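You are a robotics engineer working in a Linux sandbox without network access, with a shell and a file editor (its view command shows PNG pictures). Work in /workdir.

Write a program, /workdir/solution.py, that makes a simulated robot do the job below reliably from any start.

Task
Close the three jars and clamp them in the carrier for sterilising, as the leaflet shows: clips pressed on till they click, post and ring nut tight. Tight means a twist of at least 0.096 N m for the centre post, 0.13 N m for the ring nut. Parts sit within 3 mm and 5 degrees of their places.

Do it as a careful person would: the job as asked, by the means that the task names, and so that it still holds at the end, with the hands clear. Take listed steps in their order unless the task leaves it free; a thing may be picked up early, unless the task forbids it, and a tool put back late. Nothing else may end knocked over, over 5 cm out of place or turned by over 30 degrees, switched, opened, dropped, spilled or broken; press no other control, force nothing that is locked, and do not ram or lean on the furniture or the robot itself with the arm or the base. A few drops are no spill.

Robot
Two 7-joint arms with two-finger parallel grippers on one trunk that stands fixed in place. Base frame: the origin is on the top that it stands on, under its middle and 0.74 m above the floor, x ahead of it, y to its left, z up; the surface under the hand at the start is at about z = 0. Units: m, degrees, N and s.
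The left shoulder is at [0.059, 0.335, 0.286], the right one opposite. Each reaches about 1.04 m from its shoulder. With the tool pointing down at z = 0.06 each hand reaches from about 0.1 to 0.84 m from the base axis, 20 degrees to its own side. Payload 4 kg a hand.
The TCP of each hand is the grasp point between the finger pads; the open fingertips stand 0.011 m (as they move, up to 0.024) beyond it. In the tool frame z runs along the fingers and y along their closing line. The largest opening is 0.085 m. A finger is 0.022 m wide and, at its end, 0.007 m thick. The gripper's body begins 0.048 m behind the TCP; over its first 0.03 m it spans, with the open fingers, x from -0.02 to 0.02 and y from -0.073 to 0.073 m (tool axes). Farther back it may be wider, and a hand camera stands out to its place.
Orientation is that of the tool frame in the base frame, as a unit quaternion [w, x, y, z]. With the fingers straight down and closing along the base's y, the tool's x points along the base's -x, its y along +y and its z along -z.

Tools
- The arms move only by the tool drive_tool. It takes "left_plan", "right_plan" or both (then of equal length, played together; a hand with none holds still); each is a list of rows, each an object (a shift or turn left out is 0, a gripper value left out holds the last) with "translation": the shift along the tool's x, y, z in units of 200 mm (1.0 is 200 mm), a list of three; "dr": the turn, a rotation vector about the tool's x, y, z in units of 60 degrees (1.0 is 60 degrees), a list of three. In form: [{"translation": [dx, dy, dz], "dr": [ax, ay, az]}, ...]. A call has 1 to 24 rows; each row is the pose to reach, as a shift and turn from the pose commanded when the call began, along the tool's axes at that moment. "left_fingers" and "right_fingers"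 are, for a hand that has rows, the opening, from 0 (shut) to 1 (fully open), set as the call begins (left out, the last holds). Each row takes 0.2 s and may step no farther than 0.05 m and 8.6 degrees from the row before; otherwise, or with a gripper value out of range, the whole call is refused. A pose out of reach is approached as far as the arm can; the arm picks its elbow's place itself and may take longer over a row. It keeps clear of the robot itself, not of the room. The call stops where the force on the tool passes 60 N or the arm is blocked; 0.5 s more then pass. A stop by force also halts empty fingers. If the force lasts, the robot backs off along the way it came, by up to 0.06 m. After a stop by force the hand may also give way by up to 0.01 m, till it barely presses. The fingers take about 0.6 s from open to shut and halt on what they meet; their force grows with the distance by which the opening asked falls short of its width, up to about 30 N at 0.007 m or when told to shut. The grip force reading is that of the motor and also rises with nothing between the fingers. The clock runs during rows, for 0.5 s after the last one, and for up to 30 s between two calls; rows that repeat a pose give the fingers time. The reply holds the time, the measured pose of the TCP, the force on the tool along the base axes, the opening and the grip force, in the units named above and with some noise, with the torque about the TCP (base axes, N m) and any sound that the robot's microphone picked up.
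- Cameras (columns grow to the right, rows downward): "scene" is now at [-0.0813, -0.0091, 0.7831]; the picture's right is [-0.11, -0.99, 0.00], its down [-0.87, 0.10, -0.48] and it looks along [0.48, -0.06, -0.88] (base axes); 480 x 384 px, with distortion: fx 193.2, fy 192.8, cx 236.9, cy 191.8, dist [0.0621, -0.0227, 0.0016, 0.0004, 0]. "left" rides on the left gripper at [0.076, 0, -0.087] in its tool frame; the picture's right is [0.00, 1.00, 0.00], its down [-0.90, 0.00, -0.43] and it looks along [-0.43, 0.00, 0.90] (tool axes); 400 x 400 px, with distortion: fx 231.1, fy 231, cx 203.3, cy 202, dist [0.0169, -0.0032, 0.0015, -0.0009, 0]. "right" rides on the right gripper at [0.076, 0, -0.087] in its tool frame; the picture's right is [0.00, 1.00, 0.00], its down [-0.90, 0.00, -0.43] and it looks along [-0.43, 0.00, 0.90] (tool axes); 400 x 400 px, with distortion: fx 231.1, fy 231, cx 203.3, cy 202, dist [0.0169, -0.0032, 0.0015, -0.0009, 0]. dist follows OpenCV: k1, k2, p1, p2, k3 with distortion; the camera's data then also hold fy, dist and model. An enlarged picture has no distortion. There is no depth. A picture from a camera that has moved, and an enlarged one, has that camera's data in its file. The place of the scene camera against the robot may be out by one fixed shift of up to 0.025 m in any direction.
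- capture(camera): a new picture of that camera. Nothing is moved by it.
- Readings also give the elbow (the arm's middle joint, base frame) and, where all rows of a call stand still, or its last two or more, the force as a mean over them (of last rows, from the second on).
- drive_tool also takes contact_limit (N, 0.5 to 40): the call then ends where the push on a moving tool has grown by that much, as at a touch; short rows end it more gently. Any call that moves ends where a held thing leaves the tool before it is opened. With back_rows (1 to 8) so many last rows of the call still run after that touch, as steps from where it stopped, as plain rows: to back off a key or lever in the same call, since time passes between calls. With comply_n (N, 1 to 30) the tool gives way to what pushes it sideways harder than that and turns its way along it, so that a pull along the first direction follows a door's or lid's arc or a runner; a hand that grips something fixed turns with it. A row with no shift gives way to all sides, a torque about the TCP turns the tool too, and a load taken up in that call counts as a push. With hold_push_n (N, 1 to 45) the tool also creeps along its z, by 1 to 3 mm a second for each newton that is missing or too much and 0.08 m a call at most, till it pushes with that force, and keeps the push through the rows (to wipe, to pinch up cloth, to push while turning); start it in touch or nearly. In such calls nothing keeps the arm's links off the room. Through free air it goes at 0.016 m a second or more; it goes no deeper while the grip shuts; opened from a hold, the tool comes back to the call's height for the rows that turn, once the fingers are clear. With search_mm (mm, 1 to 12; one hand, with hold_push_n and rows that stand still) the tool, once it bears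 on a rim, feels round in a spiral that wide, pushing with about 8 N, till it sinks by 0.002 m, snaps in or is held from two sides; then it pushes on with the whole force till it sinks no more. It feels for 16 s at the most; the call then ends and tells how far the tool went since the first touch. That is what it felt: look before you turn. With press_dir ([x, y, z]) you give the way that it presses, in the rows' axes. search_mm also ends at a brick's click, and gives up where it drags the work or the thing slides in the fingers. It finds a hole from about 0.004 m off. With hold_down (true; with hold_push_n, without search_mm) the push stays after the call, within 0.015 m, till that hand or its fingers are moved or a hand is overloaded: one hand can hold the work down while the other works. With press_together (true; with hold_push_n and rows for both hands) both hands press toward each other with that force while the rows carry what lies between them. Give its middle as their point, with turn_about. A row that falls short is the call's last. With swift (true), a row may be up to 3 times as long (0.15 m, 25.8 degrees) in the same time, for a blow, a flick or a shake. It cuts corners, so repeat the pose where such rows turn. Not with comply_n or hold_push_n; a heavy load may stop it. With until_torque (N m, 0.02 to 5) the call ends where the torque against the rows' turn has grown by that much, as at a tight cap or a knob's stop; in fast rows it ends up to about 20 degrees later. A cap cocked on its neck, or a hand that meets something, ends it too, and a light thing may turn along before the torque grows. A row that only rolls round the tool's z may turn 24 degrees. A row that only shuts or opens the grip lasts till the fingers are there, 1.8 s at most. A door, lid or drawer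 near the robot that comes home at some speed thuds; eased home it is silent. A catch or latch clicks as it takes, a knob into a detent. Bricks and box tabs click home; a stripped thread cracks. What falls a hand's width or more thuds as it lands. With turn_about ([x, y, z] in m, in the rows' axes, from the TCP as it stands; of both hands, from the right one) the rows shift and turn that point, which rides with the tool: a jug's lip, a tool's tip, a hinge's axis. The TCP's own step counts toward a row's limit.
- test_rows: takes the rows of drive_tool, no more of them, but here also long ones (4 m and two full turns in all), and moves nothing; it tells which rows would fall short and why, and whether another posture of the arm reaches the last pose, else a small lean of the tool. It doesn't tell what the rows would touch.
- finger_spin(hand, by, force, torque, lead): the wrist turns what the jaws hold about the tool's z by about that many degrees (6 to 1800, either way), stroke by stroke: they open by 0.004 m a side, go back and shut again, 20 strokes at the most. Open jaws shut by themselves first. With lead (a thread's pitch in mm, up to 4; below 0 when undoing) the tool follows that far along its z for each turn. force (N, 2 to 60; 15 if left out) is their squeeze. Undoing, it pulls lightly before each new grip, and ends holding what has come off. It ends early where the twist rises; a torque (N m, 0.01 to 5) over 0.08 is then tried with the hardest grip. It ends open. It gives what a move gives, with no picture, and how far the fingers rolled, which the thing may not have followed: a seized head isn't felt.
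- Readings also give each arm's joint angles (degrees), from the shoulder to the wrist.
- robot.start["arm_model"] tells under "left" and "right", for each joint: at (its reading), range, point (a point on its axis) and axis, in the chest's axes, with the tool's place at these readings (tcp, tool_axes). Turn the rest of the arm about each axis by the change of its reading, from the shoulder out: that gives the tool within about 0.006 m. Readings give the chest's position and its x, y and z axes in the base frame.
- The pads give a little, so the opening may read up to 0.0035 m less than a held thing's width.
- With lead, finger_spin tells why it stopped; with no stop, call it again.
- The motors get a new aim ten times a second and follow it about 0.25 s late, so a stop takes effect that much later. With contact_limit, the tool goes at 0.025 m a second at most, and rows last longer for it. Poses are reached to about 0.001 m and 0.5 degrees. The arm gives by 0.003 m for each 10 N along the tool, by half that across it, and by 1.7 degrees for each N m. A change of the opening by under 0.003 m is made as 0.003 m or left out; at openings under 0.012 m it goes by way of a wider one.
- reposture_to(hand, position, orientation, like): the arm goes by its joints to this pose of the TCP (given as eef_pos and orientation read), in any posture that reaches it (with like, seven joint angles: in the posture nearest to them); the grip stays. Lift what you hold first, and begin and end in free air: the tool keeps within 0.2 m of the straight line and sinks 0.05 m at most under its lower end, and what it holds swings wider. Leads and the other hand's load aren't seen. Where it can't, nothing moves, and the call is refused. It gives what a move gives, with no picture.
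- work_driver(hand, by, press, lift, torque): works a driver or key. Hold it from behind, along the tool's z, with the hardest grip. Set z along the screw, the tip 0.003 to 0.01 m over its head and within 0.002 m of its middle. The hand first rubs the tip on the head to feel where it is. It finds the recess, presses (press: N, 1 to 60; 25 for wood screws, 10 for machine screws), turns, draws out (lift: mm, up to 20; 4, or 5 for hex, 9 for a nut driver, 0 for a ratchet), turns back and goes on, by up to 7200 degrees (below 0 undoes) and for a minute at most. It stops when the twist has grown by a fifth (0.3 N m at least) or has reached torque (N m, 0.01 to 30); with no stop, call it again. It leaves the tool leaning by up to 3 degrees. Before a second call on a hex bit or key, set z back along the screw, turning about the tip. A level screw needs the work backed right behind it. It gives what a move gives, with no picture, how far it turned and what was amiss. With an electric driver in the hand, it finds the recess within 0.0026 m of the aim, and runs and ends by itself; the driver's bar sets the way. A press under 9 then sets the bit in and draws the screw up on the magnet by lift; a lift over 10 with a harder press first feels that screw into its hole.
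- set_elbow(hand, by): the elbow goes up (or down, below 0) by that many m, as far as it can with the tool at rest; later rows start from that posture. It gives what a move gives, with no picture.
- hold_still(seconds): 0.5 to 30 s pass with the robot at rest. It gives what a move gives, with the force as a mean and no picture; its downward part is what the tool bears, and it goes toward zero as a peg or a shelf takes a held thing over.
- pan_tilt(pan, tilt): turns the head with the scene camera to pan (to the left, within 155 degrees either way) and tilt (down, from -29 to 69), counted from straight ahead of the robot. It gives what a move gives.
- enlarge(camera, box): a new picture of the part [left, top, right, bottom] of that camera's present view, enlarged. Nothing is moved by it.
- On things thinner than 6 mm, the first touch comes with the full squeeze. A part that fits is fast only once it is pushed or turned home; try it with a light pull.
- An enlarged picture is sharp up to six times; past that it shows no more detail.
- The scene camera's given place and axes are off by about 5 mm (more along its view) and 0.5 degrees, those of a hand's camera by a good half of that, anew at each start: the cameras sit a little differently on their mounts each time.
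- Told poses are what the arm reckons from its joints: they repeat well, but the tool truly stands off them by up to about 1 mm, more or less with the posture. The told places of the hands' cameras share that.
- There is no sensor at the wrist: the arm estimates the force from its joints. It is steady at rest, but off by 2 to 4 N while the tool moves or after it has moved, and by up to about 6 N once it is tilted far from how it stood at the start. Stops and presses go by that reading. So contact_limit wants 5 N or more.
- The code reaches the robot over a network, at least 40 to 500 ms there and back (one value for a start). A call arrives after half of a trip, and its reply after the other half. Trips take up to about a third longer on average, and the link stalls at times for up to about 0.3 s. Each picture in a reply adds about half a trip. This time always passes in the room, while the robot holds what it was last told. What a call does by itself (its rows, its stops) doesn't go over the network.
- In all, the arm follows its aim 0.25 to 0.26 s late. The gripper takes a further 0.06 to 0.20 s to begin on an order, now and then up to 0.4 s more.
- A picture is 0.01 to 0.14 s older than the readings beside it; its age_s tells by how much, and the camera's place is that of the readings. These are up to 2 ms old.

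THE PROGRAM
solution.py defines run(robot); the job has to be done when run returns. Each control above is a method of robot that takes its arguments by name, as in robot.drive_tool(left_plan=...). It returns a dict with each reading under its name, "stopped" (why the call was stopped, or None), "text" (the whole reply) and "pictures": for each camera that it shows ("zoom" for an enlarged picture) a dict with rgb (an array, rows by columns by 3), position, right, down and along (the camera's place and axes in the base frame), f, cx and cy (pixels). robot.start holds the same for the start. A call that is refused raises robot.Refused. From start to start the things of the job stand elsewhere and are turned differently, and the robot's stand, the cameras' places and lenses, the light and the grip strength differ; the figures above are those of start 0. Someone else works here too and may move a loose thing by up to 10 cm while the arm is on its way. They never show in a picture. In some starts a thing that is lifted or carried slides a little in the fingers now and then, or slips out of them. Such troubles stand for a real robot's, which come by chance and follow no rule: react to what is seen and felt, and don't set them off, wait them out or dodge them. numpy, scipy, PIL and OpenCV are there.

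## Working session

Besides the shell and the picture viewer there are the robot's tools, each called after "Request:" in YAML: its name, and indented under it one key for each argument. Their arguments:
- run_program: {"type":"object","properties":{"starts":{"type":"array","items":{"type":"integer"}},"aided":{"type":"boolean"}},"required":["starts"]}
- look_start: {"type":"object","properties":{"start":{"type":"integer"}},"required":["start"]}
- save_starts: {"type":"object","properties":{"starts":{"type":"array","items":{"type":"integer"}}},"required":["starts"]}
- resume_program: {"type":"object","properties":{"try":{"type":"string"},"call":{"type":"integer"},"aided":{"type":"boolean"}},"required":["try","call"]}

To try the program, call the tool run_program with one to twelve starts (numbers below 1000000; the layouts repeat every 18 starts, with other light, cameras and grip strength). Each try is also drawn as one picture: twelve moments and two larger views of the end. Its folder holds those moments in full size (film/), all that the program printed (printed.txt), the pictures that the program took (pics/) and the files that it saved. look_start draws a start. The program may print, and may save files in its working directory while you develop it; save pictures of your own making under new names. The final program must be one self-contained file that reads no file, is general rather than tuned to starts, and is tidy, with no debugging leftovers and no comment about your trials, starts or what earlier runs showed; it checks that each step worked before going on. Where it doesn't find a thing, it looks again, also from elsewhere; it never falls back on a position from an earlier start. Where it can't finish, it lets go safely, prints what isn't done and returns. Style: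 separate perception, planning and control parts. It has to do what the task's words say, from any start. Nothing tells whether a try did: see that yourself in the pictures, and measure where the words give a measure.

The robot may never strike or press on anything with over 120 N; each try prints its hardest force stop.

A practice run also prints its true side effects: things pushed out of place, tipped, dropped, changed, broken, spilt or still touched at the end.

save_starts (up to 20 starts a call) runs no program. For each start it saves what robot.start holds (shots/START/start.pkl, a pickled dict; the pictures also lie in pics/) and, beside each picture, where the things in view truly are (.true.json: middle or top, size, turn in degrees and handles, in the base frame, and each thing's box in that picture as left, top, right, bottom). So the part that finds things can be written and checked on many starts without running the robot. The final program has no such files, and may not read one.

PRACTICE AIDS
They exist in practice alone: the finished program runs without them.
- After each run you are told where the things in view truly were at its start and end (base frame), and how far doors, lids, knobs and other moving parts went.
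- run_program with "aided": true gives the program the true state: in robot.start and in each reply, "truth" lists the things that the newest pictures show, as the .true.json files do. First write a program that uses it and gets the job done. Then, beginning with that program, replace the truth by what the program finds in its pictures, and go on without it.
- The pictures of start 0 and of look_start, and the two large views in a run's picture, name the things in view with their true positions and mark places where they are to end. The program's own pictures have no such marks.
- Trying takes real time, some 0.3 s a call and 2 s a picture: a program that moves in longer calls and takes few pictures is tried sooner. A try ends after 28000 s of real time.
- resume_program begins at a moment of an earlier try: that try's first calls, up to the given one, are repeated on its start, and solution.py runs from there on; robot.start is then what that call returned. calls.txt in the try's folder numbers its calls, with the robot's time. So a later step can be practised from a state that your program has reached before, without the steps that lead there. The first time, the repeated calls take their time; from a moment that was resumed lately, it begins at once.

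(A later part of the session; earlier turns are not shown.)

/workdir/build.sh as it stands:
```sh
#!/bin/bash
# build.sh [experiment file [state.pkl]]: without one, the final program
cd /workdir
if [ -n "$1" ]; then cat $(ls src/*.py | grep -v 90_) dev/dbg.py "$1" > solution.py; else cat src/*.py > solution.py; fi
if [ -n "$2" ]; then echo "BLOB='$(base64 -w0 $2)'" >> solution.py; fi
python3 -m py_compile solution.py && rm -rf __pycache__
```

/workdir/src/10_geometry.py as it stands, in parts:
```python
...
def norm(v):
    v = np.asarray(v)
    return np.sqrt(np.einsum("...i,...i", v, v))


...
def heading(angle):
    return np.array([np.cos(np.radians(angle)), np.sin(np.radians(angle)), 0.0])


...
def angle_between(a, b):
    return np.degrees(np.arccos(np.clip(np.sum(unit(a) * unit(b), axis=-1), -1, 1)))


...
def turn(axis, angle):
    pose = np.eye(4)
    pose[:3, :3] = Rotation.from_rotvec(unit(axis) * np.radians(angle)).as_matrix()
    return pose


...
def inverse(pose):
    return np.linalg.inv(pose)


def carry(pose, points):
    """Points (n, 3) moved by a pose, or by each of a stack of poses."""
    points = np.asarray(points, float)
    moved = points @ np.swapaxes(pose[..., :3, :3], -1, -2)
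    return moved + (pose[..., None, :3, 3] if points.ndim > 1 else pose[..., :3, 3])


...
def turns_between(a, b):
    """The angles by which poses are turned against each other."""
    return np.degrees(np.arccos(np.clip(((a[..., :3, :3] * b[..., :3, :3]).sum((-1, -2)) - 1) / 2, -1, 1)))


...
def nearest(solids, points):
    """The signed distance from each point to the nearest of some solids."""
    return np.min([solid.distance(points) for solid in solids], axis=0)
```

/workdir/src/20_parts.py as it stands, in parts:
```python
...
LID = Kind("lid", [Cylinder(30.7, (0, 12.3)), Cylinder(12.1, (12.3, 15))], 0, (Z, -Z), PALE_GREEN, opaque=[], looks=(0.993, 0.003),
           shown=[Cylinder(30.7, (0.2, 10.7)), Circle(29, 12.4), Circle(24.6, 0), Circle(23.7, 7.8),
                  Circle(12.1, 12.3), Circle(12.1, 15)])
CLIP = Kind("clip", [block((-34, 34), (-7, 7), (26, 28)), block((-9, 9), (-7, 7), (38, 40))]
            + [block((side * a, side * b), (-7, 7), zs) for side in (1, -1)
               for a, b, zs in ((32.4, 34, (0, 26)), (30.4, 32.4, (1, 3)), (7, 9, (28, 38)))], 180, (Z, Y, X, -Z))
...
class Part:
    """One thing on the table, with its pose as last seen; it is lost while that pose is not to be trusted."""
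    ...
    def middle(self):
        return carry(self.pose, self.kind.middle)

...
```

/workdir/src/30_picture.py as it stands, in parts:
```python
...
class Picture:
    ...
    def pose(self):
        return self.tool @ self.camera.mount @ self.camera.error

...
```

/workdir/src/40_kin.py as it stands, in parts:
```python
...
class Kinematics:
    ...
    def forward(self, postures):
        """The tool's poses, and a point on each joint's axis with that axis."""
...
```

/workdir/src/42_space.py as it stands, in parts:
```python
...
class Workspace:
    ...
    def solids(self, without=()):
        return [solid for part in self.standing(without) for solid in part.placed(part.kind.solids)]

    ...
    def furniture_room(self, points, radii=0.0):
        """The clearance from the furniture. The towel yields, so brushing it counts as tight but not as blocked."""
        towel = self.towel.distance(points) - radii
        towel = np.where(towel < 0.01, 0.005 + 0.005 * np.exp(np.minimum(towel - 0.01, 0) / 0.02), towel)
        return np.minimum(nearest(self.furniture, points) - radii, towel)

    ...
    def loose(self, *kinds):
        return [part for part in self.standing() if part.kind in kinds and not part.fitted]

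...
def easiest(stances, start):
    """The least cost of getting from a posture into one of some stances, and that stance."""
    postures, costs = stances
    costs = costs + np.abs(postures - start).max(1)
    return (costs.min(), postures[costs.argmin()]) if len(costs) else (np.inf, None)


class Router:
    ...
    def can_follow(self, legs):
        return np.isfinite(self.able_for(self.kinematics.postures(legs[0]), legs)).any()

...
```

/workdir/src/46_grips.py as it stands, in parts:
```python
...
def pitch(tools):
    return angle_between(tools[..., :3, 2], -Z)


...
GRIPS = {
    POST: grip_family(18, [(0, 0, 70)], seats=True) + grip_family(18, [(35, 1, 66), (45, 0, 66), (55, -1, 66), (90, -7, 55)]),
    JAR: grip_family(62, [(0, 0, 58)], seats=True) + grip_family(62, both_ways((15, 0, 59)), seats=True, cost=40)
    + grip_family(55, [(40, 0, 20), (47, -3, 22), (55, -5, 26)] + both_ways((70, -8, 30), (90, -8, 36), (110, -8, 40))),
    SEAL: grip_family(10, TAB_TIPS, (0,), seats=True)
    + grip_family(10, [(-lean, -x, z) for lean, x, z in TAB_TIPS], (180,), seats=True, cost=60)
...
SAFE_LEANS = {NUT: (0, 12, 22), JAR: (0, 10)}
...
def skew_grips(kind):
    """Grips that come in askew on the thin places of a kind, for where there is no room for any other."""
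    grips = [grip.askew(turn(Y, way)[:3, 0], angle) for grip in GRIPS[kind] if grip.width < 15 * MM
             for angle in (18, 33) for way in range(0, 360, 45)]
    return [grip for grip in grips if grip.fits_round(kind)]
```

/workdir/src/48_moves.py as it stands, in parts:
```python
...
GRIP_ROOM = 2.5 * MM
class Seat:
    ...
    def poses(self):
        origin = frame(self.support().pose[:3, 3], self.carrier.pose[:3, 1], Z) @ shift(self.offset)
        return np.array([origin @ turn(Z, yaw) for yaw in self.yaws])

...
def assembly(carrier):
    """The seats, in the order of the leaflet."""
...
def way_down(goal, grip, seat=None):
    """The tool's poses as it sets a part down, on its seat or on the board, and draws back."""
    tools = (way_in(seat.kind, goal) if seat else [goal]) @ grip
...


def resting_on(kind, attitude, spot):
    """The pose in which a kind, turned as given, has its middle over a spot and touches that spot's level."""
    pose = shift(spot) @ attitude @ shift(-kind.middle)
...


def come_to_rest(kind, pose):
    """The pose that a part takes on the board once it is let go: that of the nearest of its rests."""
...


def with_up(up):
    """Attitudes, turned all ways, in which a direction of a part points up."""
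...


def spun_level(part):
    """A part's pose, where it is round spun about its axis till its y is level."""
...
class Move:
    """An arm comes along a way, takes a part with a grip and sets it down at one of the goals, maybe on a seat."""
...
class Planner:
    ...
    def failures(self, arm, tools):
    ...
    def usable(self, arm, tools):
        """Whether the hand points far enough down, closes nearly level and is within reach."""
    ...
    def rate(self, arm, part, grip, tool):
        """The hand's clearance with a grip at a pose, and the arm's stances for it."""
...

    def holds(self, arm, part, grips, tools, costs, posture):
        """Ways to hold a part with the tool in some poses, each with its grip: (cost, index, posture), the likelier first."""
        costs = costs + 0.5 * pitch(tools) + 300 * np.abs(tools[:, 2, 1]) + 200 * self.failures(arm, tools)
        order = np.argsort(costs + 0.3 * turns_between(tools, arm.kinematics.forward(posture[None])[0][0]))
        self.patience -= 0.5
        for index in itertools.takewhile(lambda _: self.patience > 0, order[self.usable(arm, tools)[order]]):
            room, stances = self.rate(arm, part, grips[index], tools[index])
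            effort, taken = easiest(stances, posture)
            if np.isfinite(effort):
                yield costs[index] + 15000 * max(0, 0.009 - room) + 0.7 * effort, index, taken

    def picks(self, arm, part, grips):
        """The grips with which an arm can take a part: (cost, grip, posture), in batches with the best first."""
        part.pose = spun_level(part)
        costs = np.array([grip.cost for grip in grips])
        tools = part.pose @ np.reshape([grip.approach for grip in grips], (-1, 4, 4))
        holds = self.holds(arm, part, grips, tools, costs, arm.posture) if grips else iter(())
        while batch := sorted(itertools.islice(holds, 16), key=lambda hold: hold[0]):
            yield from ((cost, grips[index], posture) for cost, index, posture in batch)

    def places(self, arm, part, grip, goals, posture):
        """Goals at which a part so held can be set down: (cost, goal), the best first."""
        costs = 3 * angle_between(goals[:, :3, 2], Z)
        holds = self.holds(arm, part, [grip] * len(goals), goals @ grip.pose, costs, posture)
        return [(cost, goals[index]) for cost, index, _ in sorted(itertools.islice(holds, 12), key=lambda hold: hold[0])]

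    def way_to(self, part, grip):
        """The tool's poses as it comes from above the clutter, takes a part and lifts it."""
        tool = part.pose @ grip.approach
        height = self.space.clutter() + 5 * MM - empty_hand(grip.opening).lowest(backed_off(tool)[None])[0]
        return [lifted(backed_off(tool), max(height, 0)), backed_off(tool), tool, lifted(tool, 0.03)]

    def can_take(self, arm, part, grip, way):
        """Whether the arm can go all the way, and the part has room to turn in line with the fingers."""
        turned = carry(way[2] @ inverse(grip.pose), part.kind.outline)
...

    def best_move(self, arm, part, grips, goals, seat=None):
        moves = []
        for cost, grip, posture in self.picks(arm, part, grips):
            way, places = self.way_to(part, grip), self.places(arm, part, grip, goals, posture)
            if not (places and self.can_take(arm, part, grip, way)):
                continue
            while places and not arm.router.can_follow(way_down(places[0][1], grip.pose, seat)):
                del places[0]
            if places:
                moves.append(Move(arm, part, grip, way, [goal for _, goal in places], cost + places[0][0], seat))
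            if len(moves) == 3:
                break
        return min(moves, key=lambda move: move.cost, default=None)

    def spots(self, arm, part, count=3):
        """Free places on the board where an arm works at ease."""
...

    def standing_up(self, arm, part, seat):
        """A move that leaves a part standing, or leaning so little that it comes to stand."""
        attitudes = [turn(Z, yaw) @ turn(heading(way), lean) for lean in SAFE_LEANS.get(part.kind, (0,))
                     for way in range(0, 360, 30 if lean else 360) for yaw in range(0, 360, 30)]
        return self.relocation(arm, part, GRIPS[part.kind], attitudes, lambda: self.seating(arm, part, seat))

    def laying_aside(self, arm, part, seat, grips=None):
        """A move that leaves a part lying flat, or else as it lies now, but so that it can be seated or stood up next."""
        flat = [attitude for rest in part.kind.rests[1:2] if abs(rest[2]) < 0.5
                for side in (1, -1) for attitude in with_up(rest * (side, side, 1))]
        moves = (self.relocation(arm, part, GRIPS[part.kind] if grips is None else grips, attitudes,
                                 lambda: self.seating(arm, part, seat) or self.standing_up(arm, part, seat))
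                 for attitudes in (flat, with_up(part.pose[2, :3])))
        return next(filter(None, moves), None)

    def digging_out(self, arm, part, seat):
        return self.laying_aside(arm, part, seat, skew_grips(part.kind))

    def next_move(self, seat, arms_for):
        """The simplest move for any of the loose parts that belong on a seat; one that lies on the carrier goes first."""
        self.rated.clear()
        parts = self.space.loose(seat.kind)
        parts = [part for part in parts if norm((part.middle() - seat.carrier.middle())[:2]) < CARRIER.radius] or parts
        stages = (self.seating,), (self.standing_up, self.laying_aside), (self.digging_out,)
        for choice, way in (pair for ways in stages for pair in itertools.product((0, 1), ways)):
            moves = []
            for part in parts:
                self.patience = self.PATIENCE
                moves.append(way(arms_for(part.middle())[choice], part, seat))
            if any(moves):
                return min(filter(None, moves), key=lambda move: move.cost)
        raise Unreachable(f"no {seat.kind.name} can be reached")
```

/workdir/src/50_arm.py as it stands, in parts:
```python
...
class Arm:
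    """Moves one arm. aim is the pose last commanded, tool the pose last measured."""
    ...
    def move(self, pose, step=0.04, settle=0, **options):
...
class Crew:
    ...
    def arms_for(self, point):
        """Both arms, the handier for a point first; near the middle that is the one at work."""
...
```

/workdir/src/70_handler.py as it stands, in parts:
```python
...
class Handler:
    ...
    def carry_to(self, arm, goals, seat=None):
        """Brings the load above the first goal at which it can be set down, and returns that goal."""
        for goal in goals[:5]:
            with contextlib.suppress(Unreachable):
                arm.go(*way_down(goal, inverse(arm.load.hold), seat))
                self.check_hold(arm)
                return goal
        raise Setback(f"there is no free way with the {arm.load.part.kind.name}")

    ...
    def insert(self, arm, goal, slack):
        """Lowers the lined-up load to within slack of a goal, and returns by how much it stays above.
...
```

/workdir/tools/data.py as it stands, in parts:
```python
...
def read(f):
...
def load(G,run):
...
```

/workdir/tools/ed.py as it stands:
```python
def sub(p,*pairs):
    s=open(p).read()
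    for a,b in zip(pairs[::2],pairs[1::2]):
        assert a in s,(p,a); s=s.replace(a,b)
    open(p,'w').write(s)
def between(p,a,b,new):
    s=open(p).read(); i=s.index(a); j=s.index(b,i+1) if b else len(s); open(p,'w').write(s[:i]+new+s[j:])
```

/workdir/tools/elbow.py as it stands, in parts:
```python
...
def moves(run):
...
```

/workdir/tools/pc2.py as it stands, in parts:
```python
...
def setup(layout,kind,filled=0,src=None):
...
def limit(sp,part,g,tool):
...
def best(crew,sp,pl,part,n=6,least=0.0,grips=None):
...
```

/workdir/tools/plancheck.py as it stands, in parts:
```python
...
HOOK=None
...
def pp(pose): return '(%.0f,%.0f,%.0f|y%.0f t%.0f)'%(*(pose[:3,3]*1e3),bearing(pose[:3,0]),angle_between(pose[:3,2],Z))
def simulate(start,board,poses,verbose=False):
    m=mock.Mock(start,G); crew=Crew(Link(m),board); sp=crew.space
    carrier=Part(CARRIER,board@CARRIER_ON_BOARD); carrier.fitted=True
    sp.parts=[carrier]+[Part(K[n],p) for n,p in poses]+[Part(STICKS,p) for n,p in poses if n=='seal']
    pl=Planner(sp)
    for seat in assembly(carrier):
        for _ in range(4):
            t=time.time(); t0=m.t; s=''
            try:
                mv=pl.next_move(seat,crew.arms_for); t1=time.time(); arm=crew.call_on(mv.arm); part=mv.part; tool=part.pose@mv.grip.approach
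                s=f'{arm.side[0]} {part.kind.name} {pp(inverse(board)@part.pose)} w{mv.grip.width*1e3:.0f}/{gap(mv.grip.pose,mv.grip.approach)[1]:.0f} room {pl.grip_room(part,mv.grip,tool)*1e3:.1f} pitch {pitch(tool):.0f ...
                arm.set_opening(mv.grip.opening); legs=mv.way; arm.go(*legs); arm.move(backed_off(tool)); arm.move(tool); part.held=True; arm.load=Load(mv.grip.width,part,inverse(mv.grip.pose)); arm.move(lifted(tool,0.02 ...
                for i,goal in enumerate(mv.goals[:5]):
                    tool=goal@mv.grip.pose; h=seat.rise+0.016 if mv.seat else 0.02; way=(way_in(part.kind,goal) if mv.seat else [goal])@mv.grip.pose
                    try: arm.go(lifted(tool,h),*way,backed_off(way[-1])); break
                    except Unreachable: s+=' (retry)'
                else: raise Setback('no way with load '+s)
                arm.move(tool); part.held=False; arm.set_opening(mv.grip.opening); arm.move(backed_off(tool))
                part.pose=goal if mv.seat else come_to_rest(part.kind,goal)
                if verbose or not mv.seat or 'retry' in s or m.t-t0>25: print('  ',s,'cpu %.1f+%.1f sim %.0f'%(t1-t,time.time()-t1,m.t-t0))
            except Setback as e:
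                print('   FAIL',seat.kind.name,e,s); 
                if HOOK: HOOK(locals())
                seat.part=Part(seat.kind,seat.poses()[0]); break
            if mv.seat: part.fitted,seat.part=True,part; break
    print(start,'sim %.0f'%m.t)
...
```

```bash
cd /workdir && export OMP_NUM_THREADS=1 && cat > /tmp/c1.py <<'E'
import sys; sys.path.insert(0,'/workdir/tools')
from pc2 import *
for layout,near in ((1,(-102,-320)),(3,(-91,-278)),(3,(68,-302)),(5,(45,-307)),(5,(-71,-342)),(6,(-128,-322))):
    if str(layout) not in sys.argv[1]: continue
    crew,sp,pl,seat=setup(layout,CLIP)
    print('== layout',layout,'board',pp(sp.board),[pp(inverse(sp.board)@p.pose) for p in sp.loose(CLIP)])
    part=min(sp.loose(CLIP),key=lambda p:norm((inverse(sp.board)@p.pose)[:2,3]*1e3-near))
    for p in sp.loose(CLIP):
        if p is not part: sp.parts.remove(p)
    right=crew.arms[1]; n=0
    for name,grips in (('reg',GRIPS[CLIP]),('skew',skew_grips(CLIP))):
        pl.patience=1e9; R=list(pl.picks(right,part,grips)); ok=[g for c,g,p in R[:30] if pl.can_take(right,part,g,pl.way_to(part,g))]
        print(name,'right picks',len(R),'can take',len(ok),['w%.0f p%.0f'%(g.width*1e3,pitch(part.pose@g.approach)) for g in ok[:6]])
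    for way in (pl.standing_up,pl.laying_aside,pl.digging_out):
        pl.patience=pl.PATIENCE; t=time.time(); mv=way(right,part,seat); print(way.__name__,mv and 'cost %.0f'%mv.cost,'patience',pl.patience,'%.0fs'%(time.time()-t))
    best(crew,sp,pl,part,4)
E
python /tmp/c1.py 13 > /tmp/a.txt 2>&1 & python /tmp/c1.py 56 > /tmp/b.txt 2>&1; wait; cat /tmp/a.txt /tmp/b.txt | cut -c1-220
```

```text
== layout 1 board (365,-55,0|y0 t0) ['(-102,-320,17|y4 t89)', '(-34,-232,18|y14 t89)', '(60,-353,18|y165 t91)']
reg right picks 2 can take 2 ['w4 p46', 'w4 p46']
skew right picks 4 can take 4 ['w4 p46', 'w4 p46', 'w4 p46', 'w4 p46']
standing_up None patience 2498.5 0s
laying_aside None patience 2248.5 2s
digging_out None patience 2449.5 0s
clip (-102,-320,17|y4 t89) [-100.7 -340.3   17.3]
   13 with room
   112 w4 pitch 61 slope 0 az 94 camaz -85 3.8 f14/h11 ['39(39) col/b13', '39(39) col/b13']
   111 w4 pitch 46 slope 0 az 94 camaz -86 3.8 f14/h11 ['39(39) col/b13', 'slack 1 j4']
   120 w4 pitch 46 slope -0 az 94 camaz 94 3.8 f14/h5 ['39(39) col/b14', 'slack 1 j4']
   119 w4 pitch 31 slope -0 az 93 camaz 94 3.7 f14/h5 ['39(39) other b8-0', 'noIK']
== layout 3 board (365,-105,0|y0 t0) ['(-53,-342,28|y-38 t118)', '(68,-302,18|y-36 t89)', '(-91,-278,17|y-88 t88)']
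reg right picks 14 can take 14 ['w68 p22', 'w68 p22', 'w4 p47', 'w4 p47', 'w4 p32', 'w4 p32']
skew right picks 4 can take 4 ['w4 p47', 'w4 p47', 'w4 p47', 'w4 p47']
standing_up None patience 2492.5 0s
laying_aside cost 548 patience 1786.0 6s
digging_out None patience 2201.0 2s
clip (-91,-278,17|y-88 t88) [-111.3 -279.2   17.7]
   45 with room
   66 w14 pitch 29 slope -2 az 89 camaz 94 4.0 f14/h5 ['41(41) other b8-0', 'noIK']
   70 w14 pitch 29 slope 2 az 89 camaz -86 4.0 f14/h11 ['41(41) other b8-0', 'noIK']
   75 w4 pitch 47 slope -1 az 3 camaz -178 3.9 f14/h5 ['noIK', '30(30) f3/b8']
   84 w4 pitch 47 slope 1 az 3 camaz 2 3.9 f14/h11 ['noIK', '30(30) f3/b8']
== layout 3 board (365,-105,0|y0 t0) ['(-53,-342,28|y-38 t118)', '(68,-302,18|y-36 t89)', '(-91,-278,17|y-88 t88)']
reg right picks 13 can take 13 ['w68 p21', 'w68 p21', 'w68 p1', 'w4 p46', 'w4 p31', 'w4 p16']
skew right picks 14 can take 11 ['w14 p15', 'w14 p30', 'w14 p30', 'w4 p1', 'w14 p15', 'w4 p46']
standing_up None patience 2493.0 0s
laying_aside None patience 1281.0 10s
digging_out cost 693 patience 2076.5 4s
clip (68,-302,18|y-36 t89) [  55.9 -318.4   18.3]
   18 with room
   66 w14 pitch 28 slope -1 az 142 camaz 145 4.8 f14/h5 ['56(56) other b8-0', 'noIK']
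   70 w14 pitch 28 slope 1 az 142 camaz -35 4.8 f14/h11 ['56(56) other b8-0', 'noIK']
   111 w4 pitch 46 slope 0 az 54 camaz -126 4.6 f14/h11 ['69(71) f11/b8', '69(71) f11/b8']
   120 w4 pitch 46 slope -0 az 54 camaz 54 4.6 f14/h5 ['69(71) f11/b8', '69(71) f11/b8']
== layout 5 board (315,-55,0|y0 t0) ['(-71,-342,20|y-14 t108)', '(45,-307,18|y-39 t89)']
reg right picks 12 can take 12 ['w68 p21', 'w68 p1', 'w4 p46', 'w4 p31', 'w4 p31', 'w4 p16']
skew right picks 8 can take 6 ['w4 p46', 'w4 p46', 'w4 p32', 'w4 p32', 'w4 p46', 'w4 p46']
standing_up None patience 2493.5 0s
laying_aside None patience 1289.0 10s
digging_out None patience 2153.0 2s
clip (45,-307,18|y-39 t89) [  32.5 -322.4   17.9]
   18 with room
   66 w14 pitch 28 slope -1 az 138 camaz 141 4.4 f14/h5 ['23(23) other b8-0', 'noIK']
   70 w14 pitch 28 slope 1 az 138 camaz -39 4.4 f14/h11 ['23(23) other b8-0', 'noIK']
   111 w4 pitch 46 slope 0 az 50 camaz -129 4.2 f14/h11 ['73(79) f11/b8', '73(79) f11/b8']
   120 w4 pitch 46 slope -0 az 50 camaz 51 4.2 f14/h5 ['73(79) f11/b8', '73(79) f11/b8']
== layout 5 board (315,-55,0|y0 t0) ['(-71,-342,20|y-14 t108)', '(45,-307,18|y-39 t89)']
reg right picks 4 can take 4 ['w4 p43', 'w4 p58', 'w4 p43', 'w4 p58']
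skew right picks 12 can take 4 ['w4 p43', 'w4 p33', 'w4 p43', 'w4 p47']
standing_up None patience 2497.5 0s
laying_aside None patience 2032.5 4s
digging_out None patience 2187.0 2s
clip (-71,-342,20|y-14 t108) [ -76.6 -359.9   14.1]
   8 with room
   77 w4 pitch 58 slope 5 az 73 camaz -97 7.0 f3/h11 ['33(42) f1/b2', '34(45) f1/b2']
   85 w4 pitch 43 slope -5 az 70 camaz 80 6.7 f14/h11 ['84(84) f3/b10', '84(84) f3/b10']
   120 w4 pitch 28 slope -5 az 67 camaz 78 6.2 f14/h5 ['38(38) col/b14', 'noIK']
   112 w4 pitch 43 slope 5 az 70 camaz -100 4.8 f14/h11 ['40(40) col/b13', 'slack 5 j4']
== layout 6 board (365,-55,0|y0 t0) ['(-128,-322,17|y-126 t88)', '(-47,-296,17|y93 t89)', '(36,-355,16|y-90 t90)']
reg right picks 0 can take 0 []
skew right picks 2 can take 2 ['w4 p47', 'w4 p47']
standing_up None patience 2499.5 0s
laying_aside None patience 2499.0 0s
digging_out None patience 1993.0 4s
clip (-128,-322,17|y-126 t88) [-144.  -310.2   17.3]
   18 with room
   64 w14 pitch 16 slope -2 az 46 camaz 54 3.7 f14/h5 ['40(40) other b8-0', 'noIK']
   66 w14 pitch 29 slope -2 az 50 camaz 55 3.6 f14/h5 ['59(59) col/b14', 'slack 7 j4']
   70 w14 pitch 29 slope 2 az 50 camaz -125 3.6 f14/h11 ['43(43) col/b15', 'slack 7 j4']
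   108 w4 pitch 2 slope -1 az -22 camaz 144 2.6 f14/h5 ['23(23) other b8-0', 'noIK']
```

```bash
cd /workdir && export OMP_NUM_THREADS=1 && cat > /tmp/c2.py <<'E'
import sys; sys.path.insert(0,'/workdir/tools')
from pc2 import *
for layout,near in ((1,(-102,-320)),(3,(68,-302)),(5,(45,-307)),(5,(-71,-342)),(6,(-128,-322))):
    if str(layout) not in sys.argv[1]: continue
    crew,sp,pl,seat=setup(layout,CLIP)
    part=min(sp.loose(CLIP),key=lambda p:norm((inverse(sp.board)@p.pose)[:2,3]*1e3-near))
    for p in sp.loose(CLIP):
        if p is not part: sp.parts.remove(p)
    right=crew.arms[1]; print('== layout',layout,near,'spots',carry(inverse(sp.board),pl.spots(right,part))[:,:2].round(3).tolist())
    flat=[a for side in(1,-1) for a in with_up(Y*side)]
    goals=np.array([resting_on(CLIP,a,s) for s in pl.spots(right,part) for a in flat])
    pl.patience=1e9; pose=part.pose
    lead=[]
    for g in goals[:24]:
        part.pose=g; lead.append(int(bool(pl.standing_up(right,part,seat))))
    part.pose=pose; print('leads on',''.join(map(str,lead)))
    for grips in (GRIPS[CLIP],skew_grips(CLIP)):
      for c,g,p in list(pl.picks(right,part,grips))[:4]:
        t=goals@g.pose; s=''
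        for i in range(24):
            if not pl.usable(right,t[i:i+1])[0]: s+='.'; continue
            room,st=pl.rate(right,part,g,t[i]); s+='r' if room<=GRIP_ROOM else 'k' if not len(st[0]) else 'Y' if right.router.can_follow(way_down(goals[i],g.pose)) else 'f'
        print('w%.0f p%2.0f c%3.0f'%(g.width*1e3,pitch(part.pose@g.approach),c),s,'pitch at goal',pitch(t[[0,12]]),limit(sp,part,g,t[np.argmin(pitch(t[:24]))]))
E
python /tmp/c2.py 136 > /tmp/a.txt 2>&1 & python /tmp/c2.py 5 > /tmp/b.txt 2>&1; wait; cat /tmp/a.txt /tmp/b.txt | cut -c1-220
```

```text
== layout 1 (-102, -320) spots [[0.0, -0.19], [0.0, -0.23], [0.0, -0.27]]
leads on 110010000001100010000001
w4 p46 c351 ...rrrrrrrrr............ pitch at goal [ 45. 135.] 3.5 f14/h5
w4 p46 c399 ...rrrYYrrrY............ pitch at goal [ 45. 135.] 3.5 f14/h5
w4 p46 c412 ...rrrrrrrrr............ pitch at goal [ 45. 135.] 3.5 f14/h5
w4 p46 c421 ...rrrYYrrrY............ pitch at goal [ 45. 135.] 3.5 f14/h5
w4 p46 c467 ...rrrrrrrrr............ pitch at goal [ 45. 135.] 3.5 f14/h5
w4 p46 c478 ...rrrYYrrrY............ pitch at goal [ 45. 135.] 3.5 f14/h5
== layout 3 (68, -302) spots [[0.0, -0.19], [0.0, -0.23], [0.0, -0.27]]
leads on 110010000001100010000001
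w68 p21 c124 ...YYYYYrrY............. pitch at goal [ 20. 160.] 3.5 f14/h5
w68 p21 c137 ...YYYYYYYY............. pitch at goal [ 20. 160.] 3.5 f14/h11
w68 p 1 c162 YYYYYYYYYYYY............ pitch at goal [  0. 180.] 3.5 f14/h5
w4 p46 c272 ...rrfrrrrr............. pitch at goal [ 45. 135.] 3.5 f14/h5
w14 p15 c290 YYYYYrYY................ pitch at goal [ 15. 165.] 3.5 f14/h11
w14 p30 c351 rrYYYrrY................ pitch at goal [ 28. 152.] -16.5 f3/h1
w14 p30 c359 rrYYYYYY................ pitch at goal [ 28. 152.] -16.5 f3/h1
w4 p 1 c381 YYYYYYYYYY.Y............ pitch at goal [  0. 180.] 3.5 f14/h5
== layout 6 (-128, -322) spots [[0.0, -0.19], [0.0, -0.23], [0.0, -0.27]]
leads on 110010000001100010000001
w4 p47 c501 ...rrfrrrrr............. pitch at goal [ 45. 135.] 3.5 f14/h5
w4 p47 c549 ...rrfYrrrY............. pitch at goal [ 45. 135.] 3.5 f14/h5
== layout 5 (45, -307) spots [[0.05, -0.19], [0.05, -0.23], [0.05, -0.27]]
leads on 000000000001010010000000
w68 p21 c137 ...YYYYYYrY............. pitch at goal [ 20. 160.] 3.5 f14/h5
w68 p 1 c236 YYYYYYYYYYYY............ pitch at goal [  0. 180.] 3.5 f14/h5
w4 p46 c276 ...rrrrrrrr............. pitch at goal [ 45. 135.] 3.5 f14/h5
w4 p31 c278 ...rrrrrrrY............. pitch at goal [ 30. 150.] 3.4 f14/h5
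w4 p46 c373 ...rrrrrrrr............. pitch at goal [ 45. 135.] 3.5 f14/h5
w4 p46 c399 ...rrkrrrrY............. pitch at goal [ 45. 135.] 3.5 f14/h5
w4 p32 c416 ...rrrrrrrY............. pitch at goal [ 30. 150.] 3.5 f14/h5
w4 p16 c433 ...YYYYrrrY............. pitch at goal [ 15. 165.] -0.9 lid
== layout 5 (-71, -342) spots [[0.05, -0.19], [0.05, -0.23], [0.05, -0.27]]
leads on 000000000001010010000000
w4 p43 c303 ...rrrrrrrrr............ pitch at goal [ 60. 120.] -15.0 f13/h3
w4 p58 c308 ........................ pitch at goal [ 75. 105.] -6.8 holder
w4 p43 c370 ...rrrrrrrrr............ pitch at goal [ 60. 120.] 3.5 f14/h5
w4 p58 c397 ........................ pitch at goal [ 75. 105.] -6.7 f13/h2
w4 p44 c421 ...rrrrrrrr............. pitch at goal [ 60. 120.] -15.0 f13/h3
w4 p44 c432 ...rrrrrrrr............. pitch at goal [ 60. 120.] 3.5 f14/h5
w4 p58 c435 ........................ pitch at goal [ 75. 105.] -6.8 holder
w4 p43 c460 ...rrrrrrrrr............ pitch at goal [ 60. 120.] -15.0 f13/h3
```

```bash
cd /workdir && cat > /tmp/e2.py <<'E'
import sys; sys.path.insert(0,'/workdir/tools')
from ed import *
p='src/48_moves.py'
between(p,'    def holds(self','    def way_to(','''    def holds(self, arm, part, grips, tools, costs, posture):
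        """Ways to hold a part with the tool in some poses, each with its grip: (cost, index, posture).

        They are rated in batches, the likelier ones first, and each batch is given with its best first.
        """
        def rated(indices):
            for index in itertools.takewhile(lambda _: self.patience > 0, indices):
                room, stances = self.rate(arm, part, grips[index], tools[index])
                effort, taken = easiest(stances, posture)
                if np.isfinite(effort):
                    yield costs[index] + 15000 * max(0, 0.009 - room) + 0.7 * effort, index, taken

        costs = costs + 0.5 * pitch(tools) + 300 * np.abs(tools[:, 2, 1]) + 200 * self.failures(arm, tools)
        order = np.argsort(costs + 0.3 * turns_between(tools, arm.kinematics.forward(posture[None])[0][0]))
        self.patience -= 0.5
        holds = rated(order[self.usable(arm, tools)[order]])
        while batch := sorted(itertools.islice(holds, 14), key=lambda hold: hold[0]):
            yield from batch

    def picks(self, arm, part, grips):
        """The grips with which an arm can take a part: (cost, grip, posture)."""
        part.pose = spun_level(part)
        tools = part.pose @ np.reshape([grip.approach for grip in grips], (-1, 4, 4))
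        for cost, index, posture in self.holds(arm, part, grips, tools, np.array([grip.cost for grip in grips]), arm.posture):
            yield cost, grips[index], posture

    def places(self, arm, part, grip, goals, posture, seat):
        """The goals at which a part so held can be set down: (cost, index)."""
        costs = 3 * angle_between(goals[:, :3, 2], Z)
        for cost, index, _ in self.holds(arm, part, [grip] * len(goals), goals @ grip.pose, costs, posture):
            if arm.router.can_follow(way_down(goals[index], grip.pose, seat)):
                yield cost, index

''')
between(p,'    def best_move(','    def standing_up(','''    def moves(self, arm, part, grips, goals, seat=None, leads_on=lambda index: True):
        """Moves that bring a part to a goal, on a seat or else to one from which it can be taken further."""
        for cost, grip, posture in self.picks(arm, part, grips):
            way = self.way_to(part, grip)
            if self.can_take(arm, part, grip, way):
                places = (place for place in self.places(arm, part, grip, goals, posture, seat) if leads_on(place[1]))
                for extra, first in itertools.islice(places, 1):
                    others = (goals[index] for _, index in itertools.islice(places, 3))
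                    yield Move(arm, part, grip, way, itertools.chain([goals[first]], others), cost + extra, seat)

    def spots(self, arm, part):
        """A few free places on the board, well apart, where an arm works at ease."""
        spots = carry(self.space.board, self.SPOTS)
        room = nearest(self.space.solids([part]), spots + 0.01 * Z)
        room = np.minimum(room, self.space.furniture_room(spots) - 0.04) - part.kind.radius
        free = (room > 0.012) & (norm((spots - arm.kinematics.shoulder)[:, :2]) > 0.3)
        order = np.argsort(norm(self.SPOTS - (0.01, 0.2 * arm.sign, 0)) - 6 * np.minimum(room, 0.04))
        chosen = []
        for spot in spots[order[free[order]]]:
            if all(norm(spot - other) > 0.07 for other in chosen):
                chosen.append(spot)
        return chosen[:5]

    def seating(self, arm, part, seat):
        return self.moves(arm, part, [grip for grip in GRIPS[part.kind] if grip.seats], seat.poses(), seat)

    def relocation(self, arm, part, seat, grips, attitudes, next_ways):
        """Moves to a spot on the board, in one of some attitudes, from which one of some ways leads on."""
        @functools.cache
        def leads_on(index):
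            pose, part.pose = part.pose, come_to_rest(part.kind, goals[index])
            found = any(any(way(arm, part, seat)) for way in next_ways)
            part.pose = pose
            return found

        goals = [resting_on(part.kind, attitude, spot) for spot in self.spots(arm, part) for attitude in attitudes]
        return self.moves(arm, part, grips, np.reshape(goals, (-1, 4, 4)), leads_on=leads_on)

''')
between(p,'    def standing_up(','    def next_move(','''    def standing_up(self, arm, part, seat):
        """Moves that leave a part standing, or leaning so little that it comes to stand."""
        attitudes = [turn(Z, yaw) @ turn(heading(way), lean) for lean in SAFE_LEANS.get(part.kind, (0,))
                     for way in range(0, 360, 30 if lean else 360) for yaw in range(0, 360, 30)]
        return self.relocation(arm, part, seat, GRIPS[part.kind], attitudes, [self.seating])

    def laying_aside(self, arm, part, seat, grips=None, further=()):
        """Moves that leave a part lying flat, or else as it lies now, but so that it can be seated or stood up next."""
        flat = [attitude for rest in part.kind.rests[1:2] if abs(rest[2]) < 0.5
                for side in (1, -1) for attitude in with_up(rest * (side, side, 1))]
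        for attitudes in (flat, with_up(part.pose[2, :3])):
            yield from self.relocation(arm, part, seat, GRIPS[part.kind] if grips is None else grips, attitudes,
                                       further or [self.seating, self.standing_up])

    def fetching(self, arm, part, seat):
        """Moves that only get a part into the open, where it can be turned as needed."""
        return self.laying_aside(arm, part, seat, further=[self.laying_aside])

    def digging_out(self, arm, part, seat):
        return self.laying_aside(arm, part, seat, skew_grips(part.kind), [self.standing_up, self.laying_aside])

''')
sub(p,'(self.standing_up, self.laying_aside), (self.digging_out,)','(self.standing_up, self.laying_aside, self.fetching), (self.digging_out,)',
'''                moves.append(way(arms_for(part.middle())[choice], part, seat))
            if any(moves):
                return min(filter(None, moves), key=lambda move: move.cost)
''','''                moves += itertools.islice(way(arms_for(part.middle())[choice], part, seat), 3)
            if moves:
                move, self.patience = min(moves, key=lambda move: move.cost), self.PATIENCE
                move.goals = list(move.goals)
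                return move
''')
sub('src/70_handler.py','for goal in goals[:5]:','for goal in goals:')
E
python /tmp/e2.py && ./build.sh && export OMP_NUM_THREADS=1; (time python tools/plancheck.py 18 19 20 21 2>&1 | cut -c1-170 > /tmp/pcA.txt) 2>&1 | grep real & (time python tools/plancheck.py 23 24 25 26 2>&1 | cut -c1-170 > /tmp/pcB.txt) 2>&1 | grep real; wait; cat /tmp/pcA.txt /tmp/pcB.txt | sed 's/room //; s/pitch //; s/cost /c/'
```

```text
real	5m39.239s
real	8m19.487s
   r clip (-153,-311,18|y121 t90) w68/0 4.8 45->45 DOWN (-100,150,10|y-90 t0) c245 cpu 3.6+0.4 sim 22
   r clip (68,-261,17|y82 t89) w14/0 3.6 1->0 DOWN (-20,-188,17|y84 t90) c516 cpu 17.3+0.2 sim 18
   r clip (-20,-188,17|y84 t90) w68/0 3.5 45->45 DOWN (0,-270,10|y-30 t0) c298 cpu 2.9+0.3 sim 19
   r clip (-72,-267,17|y-70 t89) w68/0 3.1 21->20 DOWN (-80,148,17|y-96 t90) c548 cpu 14.7+0.2 sim 14
   l clip (-80,148,17|y-96 t90) w68/0 3.5 20->20 DOWN (18,198,17|y-66 t90) c504 cpu 16.7+0.2 sim 17
   l clip (18,198,17|y-66 t90) w68/0 3.5 45->45 DOWN (-100,150,10|y-60 t0) c334 cpu 2.9+0.4 sim 19
   l nut (-180,48,15|y88 t91) w28/0 7.0 19->53 DOWN (-110,59,15|y-30 t22) c416 cpu 6.3+0.4 sim 21
0 sim 360
   r clip (60,-353,18|y165 t91) w68/0 4.5 46->45 DOWN (-100,150,10|y-90 t0) c241 cpu 2.9+0.4 sim 18
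   r clip (-34,-232,18|y14 t89) w14/0 4.5 15->15 DOWN (-116,162,17|y54 t90) c527 cpu 24.9+0.3 sim 19
   l clip (-116,162,17|y54 t90) w68/0 3.5 45->45 DOWN (-100,150,10|y-90 t0) c373 cpu 2.4+1.1 sim 30
   r clip (-102,-320,17|y4 t89) w4/0 3.4 46->45 DOWN (-20,192,17|y84 t90) c773 cpu 11.3+1.1 sim 22
   FAIL clip there is no free way for the right arm 
   FAIL holder there is no free way for the right arm r holder (-99,-75,10|y0 t0) w28/0 7.2 0->0 SEAT (40,0,123|y-60 t0) c120
   FAIL nut there is no free way for the right arm r nut (-107,9,28|y151 t106) w28/0 5.9 20->19 DOWN (-130,29,27|y144 t106) c688
1 sim 287
   r clip (-53,-261,17|y-172 t90) w68/0 3.6 45->45 DOWN (-100,190,10|y-90 t0) c302 cpu 2.5+0.5 sim 19
   l clip (-100,190,10|y-90 t0) w18/0 27.9 0->0 SEAT (68,49,82|y-90 t0) c156 cpu 0.2+0.6 sim 26
   r clip (99,-349,17|y84 t91) w4/33 6.0 10->15 DOWN (82,182,17|y114 t90) c853 cpu 33.0+0.4 sim 22
   l clip (82,182,17|y114 t90) w14/0 3.5 0->0 DOWN (-18,182,17|y114 t90) c479 cpu 5.9+0.4 sim 20
   l clip (-18,182,17|y114 t90) w68/0 3.5 45->45 DOWN (100,190,10|y0 t0) c259 cpu 2.4+0.3 sim 21
   r clip (-135,-351,25|y-108 t117) w4/33 9.2 27->45 DOWN (2,-250,17|y-6 t90) c922 cpu 25.8+0.3 sim 20
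   r clip (2,-250,17|y-6 t90) w14/0 3.5 15->15 DOWN (-108,208,17|y24 t90) c518 cpu 18.8+0.3 sim 16
   l clip (-108,208,17|y24 t90) w68/0 3.5 45->45 DOWN (0,-230,10|y60 t0) c333 cpu 2.3+2.0 sim 42
   r nut (-125,130,27|y38 t106) w28/0 13.1 1->1 DOWN (-47,175,27|y-6 t106) c386 cpu 15.3+0.2 sim 14
   l nut (-47,175,27|y-6 t106) w28/0 5.1 33->53 DOWN (-91,155,15|y-60 t22) c429 cpu 4.4+0.3 sim 19
2 sim 443
   l post (-110,69,11|y-13 t0) w18/0 30.0 0->0 SEAT (40,0,24|y-15 t0) c43 cpu 0.5+2.9 sim 34
   l jar (-132,163,12|y-7 t0) w62/0 30.0 0->0 SEAT (68,-49,19|y60 t0) c84 cpu 0.6+0.9 sim 29
   FAIL lid no lid can be reached 
   r clip (68,-302,18|y-36 t89) w68/0 4.4 21->20 DOWN (18,198,17|y-66 t90) c513 cpu 46.1+0.4 sim 15
   l clip (18,198,17|y-66 t90) w68/0 3.5 45->45 DOWN (-115,100,10|y-60 t0) c291 cpu 3.1+0.3 sim 22
   r clip (-91,-278,17|y-88 t88) w4/0 3.1 32->30 DOWN (16,178,17|y-126 t90) c712 cpu 36.0+0.4 sim 20
   l clip (16,178,17|y-126 t90) w14/0 3.5 0->0 DOWN (120,188,17|y-96 t90) c480 cpu 31.9+0.2 sim 17
   l clip (120,188,17|y-96 t90) w68/0 3.5 35->55 DOWN (-115,100,10|y-30 t0) c302 cpu 2.6+0.9 sim 21
   r clip (-53,-342,28|y-38 t118) w4/0 12.3 34->34 DOWN (18,188,37|y-89 t118) c769 cpu 20.7+0.4 sim 20
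   l clip (20,189,17|y-92 t90) w68/0 3.5 0->0 DOWN (120,188,17|y-96 t90) c480 cpu 15.3+0.2 sim 16
   l clip (120,188,17|y-96 t90) w68/0 3.5 35->55 DOWN (-115,100,10|y-30 t0) c320 cpu 2.5+1.0 sim 25
   FAIL holder no way with load l holder (-101,-75,9|y-0 t0) w28/0 6.7 0->0 SEAT (40,0,123|y60 t0) c71 (retry) (retry) (retry) l holder (-101,-75,9|y-0 t0)
   l nut (-141,33,30|y-90 t121) w28/0 12.9 16->1 DOWN (-92,110,27|y-66 t106) c408 cpu 6.2+0.1 sim 12
   l nut (-92,110,27|y-66 t106) w28/0 5.1 33->53 DOWN (-91,195,15|y-60 t22) c420 cpu 3.0+0.2 sim 14
3 sim 420
   l jar (104,165,11|y-10 t0) w62/0 23.8 0->0 SEAT (68,49,19|y-45 t0) c41 cpu 1.5+0.5 sim 25
   FAIL clip no way with load r clip (45,-307,18|y-39 t89) w68/0 3.8 21->20 DOWN (68,198,17|y-66 t90) c547 (retry) (retry) (retry) (retry) r clip (45,-307,
   FAIL clip there is no free way for the right arm r clip (-71,-342,20|y-14 t108) w4/0 6.7 43->43 DOWN (-69,152,29|y86 t108) c687
   FAIL clip there is no free way for the right arm r clip (-71,-342,20|y-14 t108) w4/0 6.7 43->43 DOWN (-69,152,29|y86 t108) c687
   FAIL holder there is no free way for the right arm r holder (-101,-75,11|y0 t0) w28/0 7.6 15->15 SEAT (40,0,123|y-60 t0) c118
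   FAIL nut there is no free way for the right arm r nut (-117,10,10|y90 t0) w6/0 7.0 25->25 DOWN (-115,50,10|y90 t0) c94
5 sim 185
   l jar (183,174,27|y-0 t88) w55/0 22.1 2->3 DOWN (15,170,38|y30 t87) c327 cpu 6.5+0.2 sim 14
   l jar (15,170,38|y30 t87) w55/0 20.6 40->47 DOWN (-50,190,10|y-120 t0) c131 cpu 2.5+0.2 sim 17
   l jar (-184,152,27|y-172 t87) w55/0 18.8 23->23 DOWN (-65,170,38|y-150 t87) c353 cpu 3.2+0.1 sim 12
   l jar (-65,170,38|y-150 t87) w55/0 19.9 17->60 DOWN (-93,150,15|y180 t10) c198 cpu 2.1+0.2 sim 13
   r lid (-108,-199,10|y8 t0) w61/0 4.0 35->35 SEAT (68,-49,92|y-135 t0) c420 cpu 0.6+1.1 sim 25
   r clip (-47,-296,17|y93 t89) w68/0 3.5 44->45 DOWN (50,-270,10|y0 t0) c340 cpu 2.7+2.1 sim 38
   r clip (36,-355,16|y-90 t90) w14/0 3.8 20->20 DOWN (-32,158,22|y-66 t90) c490 cpu 14.7+1.2 sim 24
   l clip (-32,158,17|y-66 t90) w68/0 3.5 35->55 DOWN (-100,150,10|y-60 t0) c318 cpu 2.8+0.3 sim 22
   l clip (-128,-322,17|y-126 t88) w14/0 3.6 29->28 DOWN (-84,-242,17|y-126 t90) c515 cpu 6.1+0.1 sim 12
   r clip (-84,-242,17|y-126 t90) w14/0 3.4 28->28 DOWN (8,-288,17|y-156 t90) c550 cpu 12.7+0.2 sim 17
   r clip (8,-288,17|y-156 t90) w68/0 3.5 45->45 DOWN (-115,100,10|y-60 t0) c307 cpu 2.0+0.3 sim 20
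   r nut (-114,9,10|y90 t0) w6/0 6.3 25->25 DOWN (-115,50,10|y60 t0) c129 cpu 1.3+1.6 sim 40
6 sim 465
   l seal (-92,290,18|y180 t0) w10/0 3.2 29->29 SEAT (68,-49,89|y-60 t0) c421 cpu 0.2+1.8 sim 28
   r clip (-0,-290,10|y90 t1) w14/0 8.7 30->30 DOWN (50,-190,10|y30 t0) c141 cpu 2.4+0.2 sim 15
   r clip (67,-305,17|y-169 t90) w18/0 3.3 45->45 DOWN (-50,150,10|y-90 t0) c295 cpu 2.2+0.5 sim 20
   r clip (-50,-342,25|y-32 t116) w4/0 11.0 35->35 DOWN (-32,148,35|y-91 t116) c762 cpu 15.3+0.4 sim 21
   l clip (-30,149,17|y-93 t90) w68/0 3.5 20->20 DOWN (18,198,17|y-66 t90) c510 cpu 17.5+0.2 sim 19
   l clip (18,198,17|y-66 t90) w68/0 3.5 35->55 DOWN (0,190,10|y-60 t0) c322 cpu 2.5+0.4 sim 18
   l nut (-174,121,13|y69 t91) w28/0 2.9 19->53 DOWN (-106,105,15|y-60 t22) c499 cpu 2.7+0.7 sim 24
7 sim 373
   l jar (-118,157,12|y-15 t0) w62/0 30.0 0->0 SEAT (-17,0,19|y30 t0) c75 cpu 0.5+0.7 sim 30
   l jar (177,158,28|y2 t87) w55/0 13.8 3->3 DOWN (15,170,38|y30 t87) c307 cpu 3.1+0.2 sim 13
   l jar (15,170,38|y30 t87) w55/0 20.6 40->47 DOWN (-50,190,10|y-120 t0) c197 cpu 1.9+0.3 sim 21
   r clip (100,-355,18|y165 t90) w18/0 4.6 0->0 DOWN (-34,138,17|y-126 t90) c618 cpu 20.4+0.4 sim 19
   l clip (-34,138,17|y-126 t90) w68/0 3.5 0->0 DOWN (108,172,17|y-156 t90) c508 cpu 26.2+0.3 sim 22
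   l clip (108,172,17|y-156 t90) w68/0 3.5 55->35 DOWN (-100,150,10|y-90 t0) c307 cpu 3.2+0.3 sim 19
   r clip (-25,-298,18|y19 t89) w4/0 4.1 16->15 DOWN (-70,152,17|y84 t90) c715 cpu 12.5+0.4 sim 23
   r clip (-62,-372,18|y-176 t91) w68/0 4.7 56->35 DOWN (50,190,10|y120 t0) c260 cpu 3.4+2.5 sim 46
   l clip (50,190,10|y120 t0) w18/0 30.0 0->0 SEAT (-17,0,82|y90 t0) c111 cpu 0.2+0.5 sim 25
   l clip (-70,152,17|y84 t90) w68/0 3.5 35->55 DOWN (-100,150,10|y-60 t0) c338 cpu 2.3+0.7 sim 21
   r nut (-170,50,14|y152 t89) w28/0 2.7 24->53 DOWN (5,-261,15|y-30 t22) c505 cpu 3.3+0.6 sim 24
8 sim 464
```

```bash
cd /workdir && python - <<'E'
import sys; sys.path.insert(0,'/workdir/tools')
from ed import *
s=open('tools/plancheck.py').read()
s=s.replace("                if HOOK: HOOK(locals())\n","""                pickle.dump(dict(start=start,board=board,q=m.q,parts=[(p.kind.name,p.pose,p.held,p.lost,p.fitted) for p in sp.parts],arms=[(a.resting,a.rest_posture,a.load.opening,a.load.hold,a.load.part and sp.parts.index(a.load.part)) for a in crew.arms],last=LAST[:]),open(f'/tmp/fail_{start}_{seat.kind.name}.pkl','wb'))
                if seat.kind is not LID: return
""")
s=s.replace("def simulate(","""LAST=[]
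_go=Arm.go
def go(self,*legs,**k): LAST[:]=[self.side,legs,k]; return _go(self,*legs,**k)
Arm.go=go
def simulate(""")
s=s.replace("    for seat in assembly(carrier):\n        for _ in range(4):","""    for seat in assembly(carrier):
        if os.environ.get('FROM') and list(K).index(seat.kind.name)<list(K).index(os.environ['FROM']):
            sp.parts=[p for p in sp.parts if p is not (sp.loose(seat.kind) or [None])[0]]
            seat.part=Part(seat.kind,seat.poses()[0]); seat.part.fitted=True; sp.parts.append(seat.part); continue
        for _ in range(5):""")
open('tools/plancheck.py','w').write(s)
E
export OMP_NUM_THREADS=1 FROM=clip; (python tools/plancheck.py 19 21 2>&1 | cut -c1-170 > /tmp/pcA.txt) & (python tools/plancheck.py 23 99 2>&1 | cut -c1-170 > /tmp/pcB.txt); wait; cat /tmp/pcA.txt /tmp/pcB.txt | sed 's/room //; s/pitch //; s/cost /c/' | grep -E "FAIL|^[0-9]"; ls /tmp/fail_*
```

```text
1 sim 274
   FAIL clip there is no free way for the right arm r clip (68,-302,18|y-36 t89) w68/0 4.4 21->20 DOWN (-116,162,17|y54 t90) c567
   FAIL clip there is no free way for the right arm 
/tmp/fail_3_clip.pkl
/tmp/fail_5_clip.pkl
```

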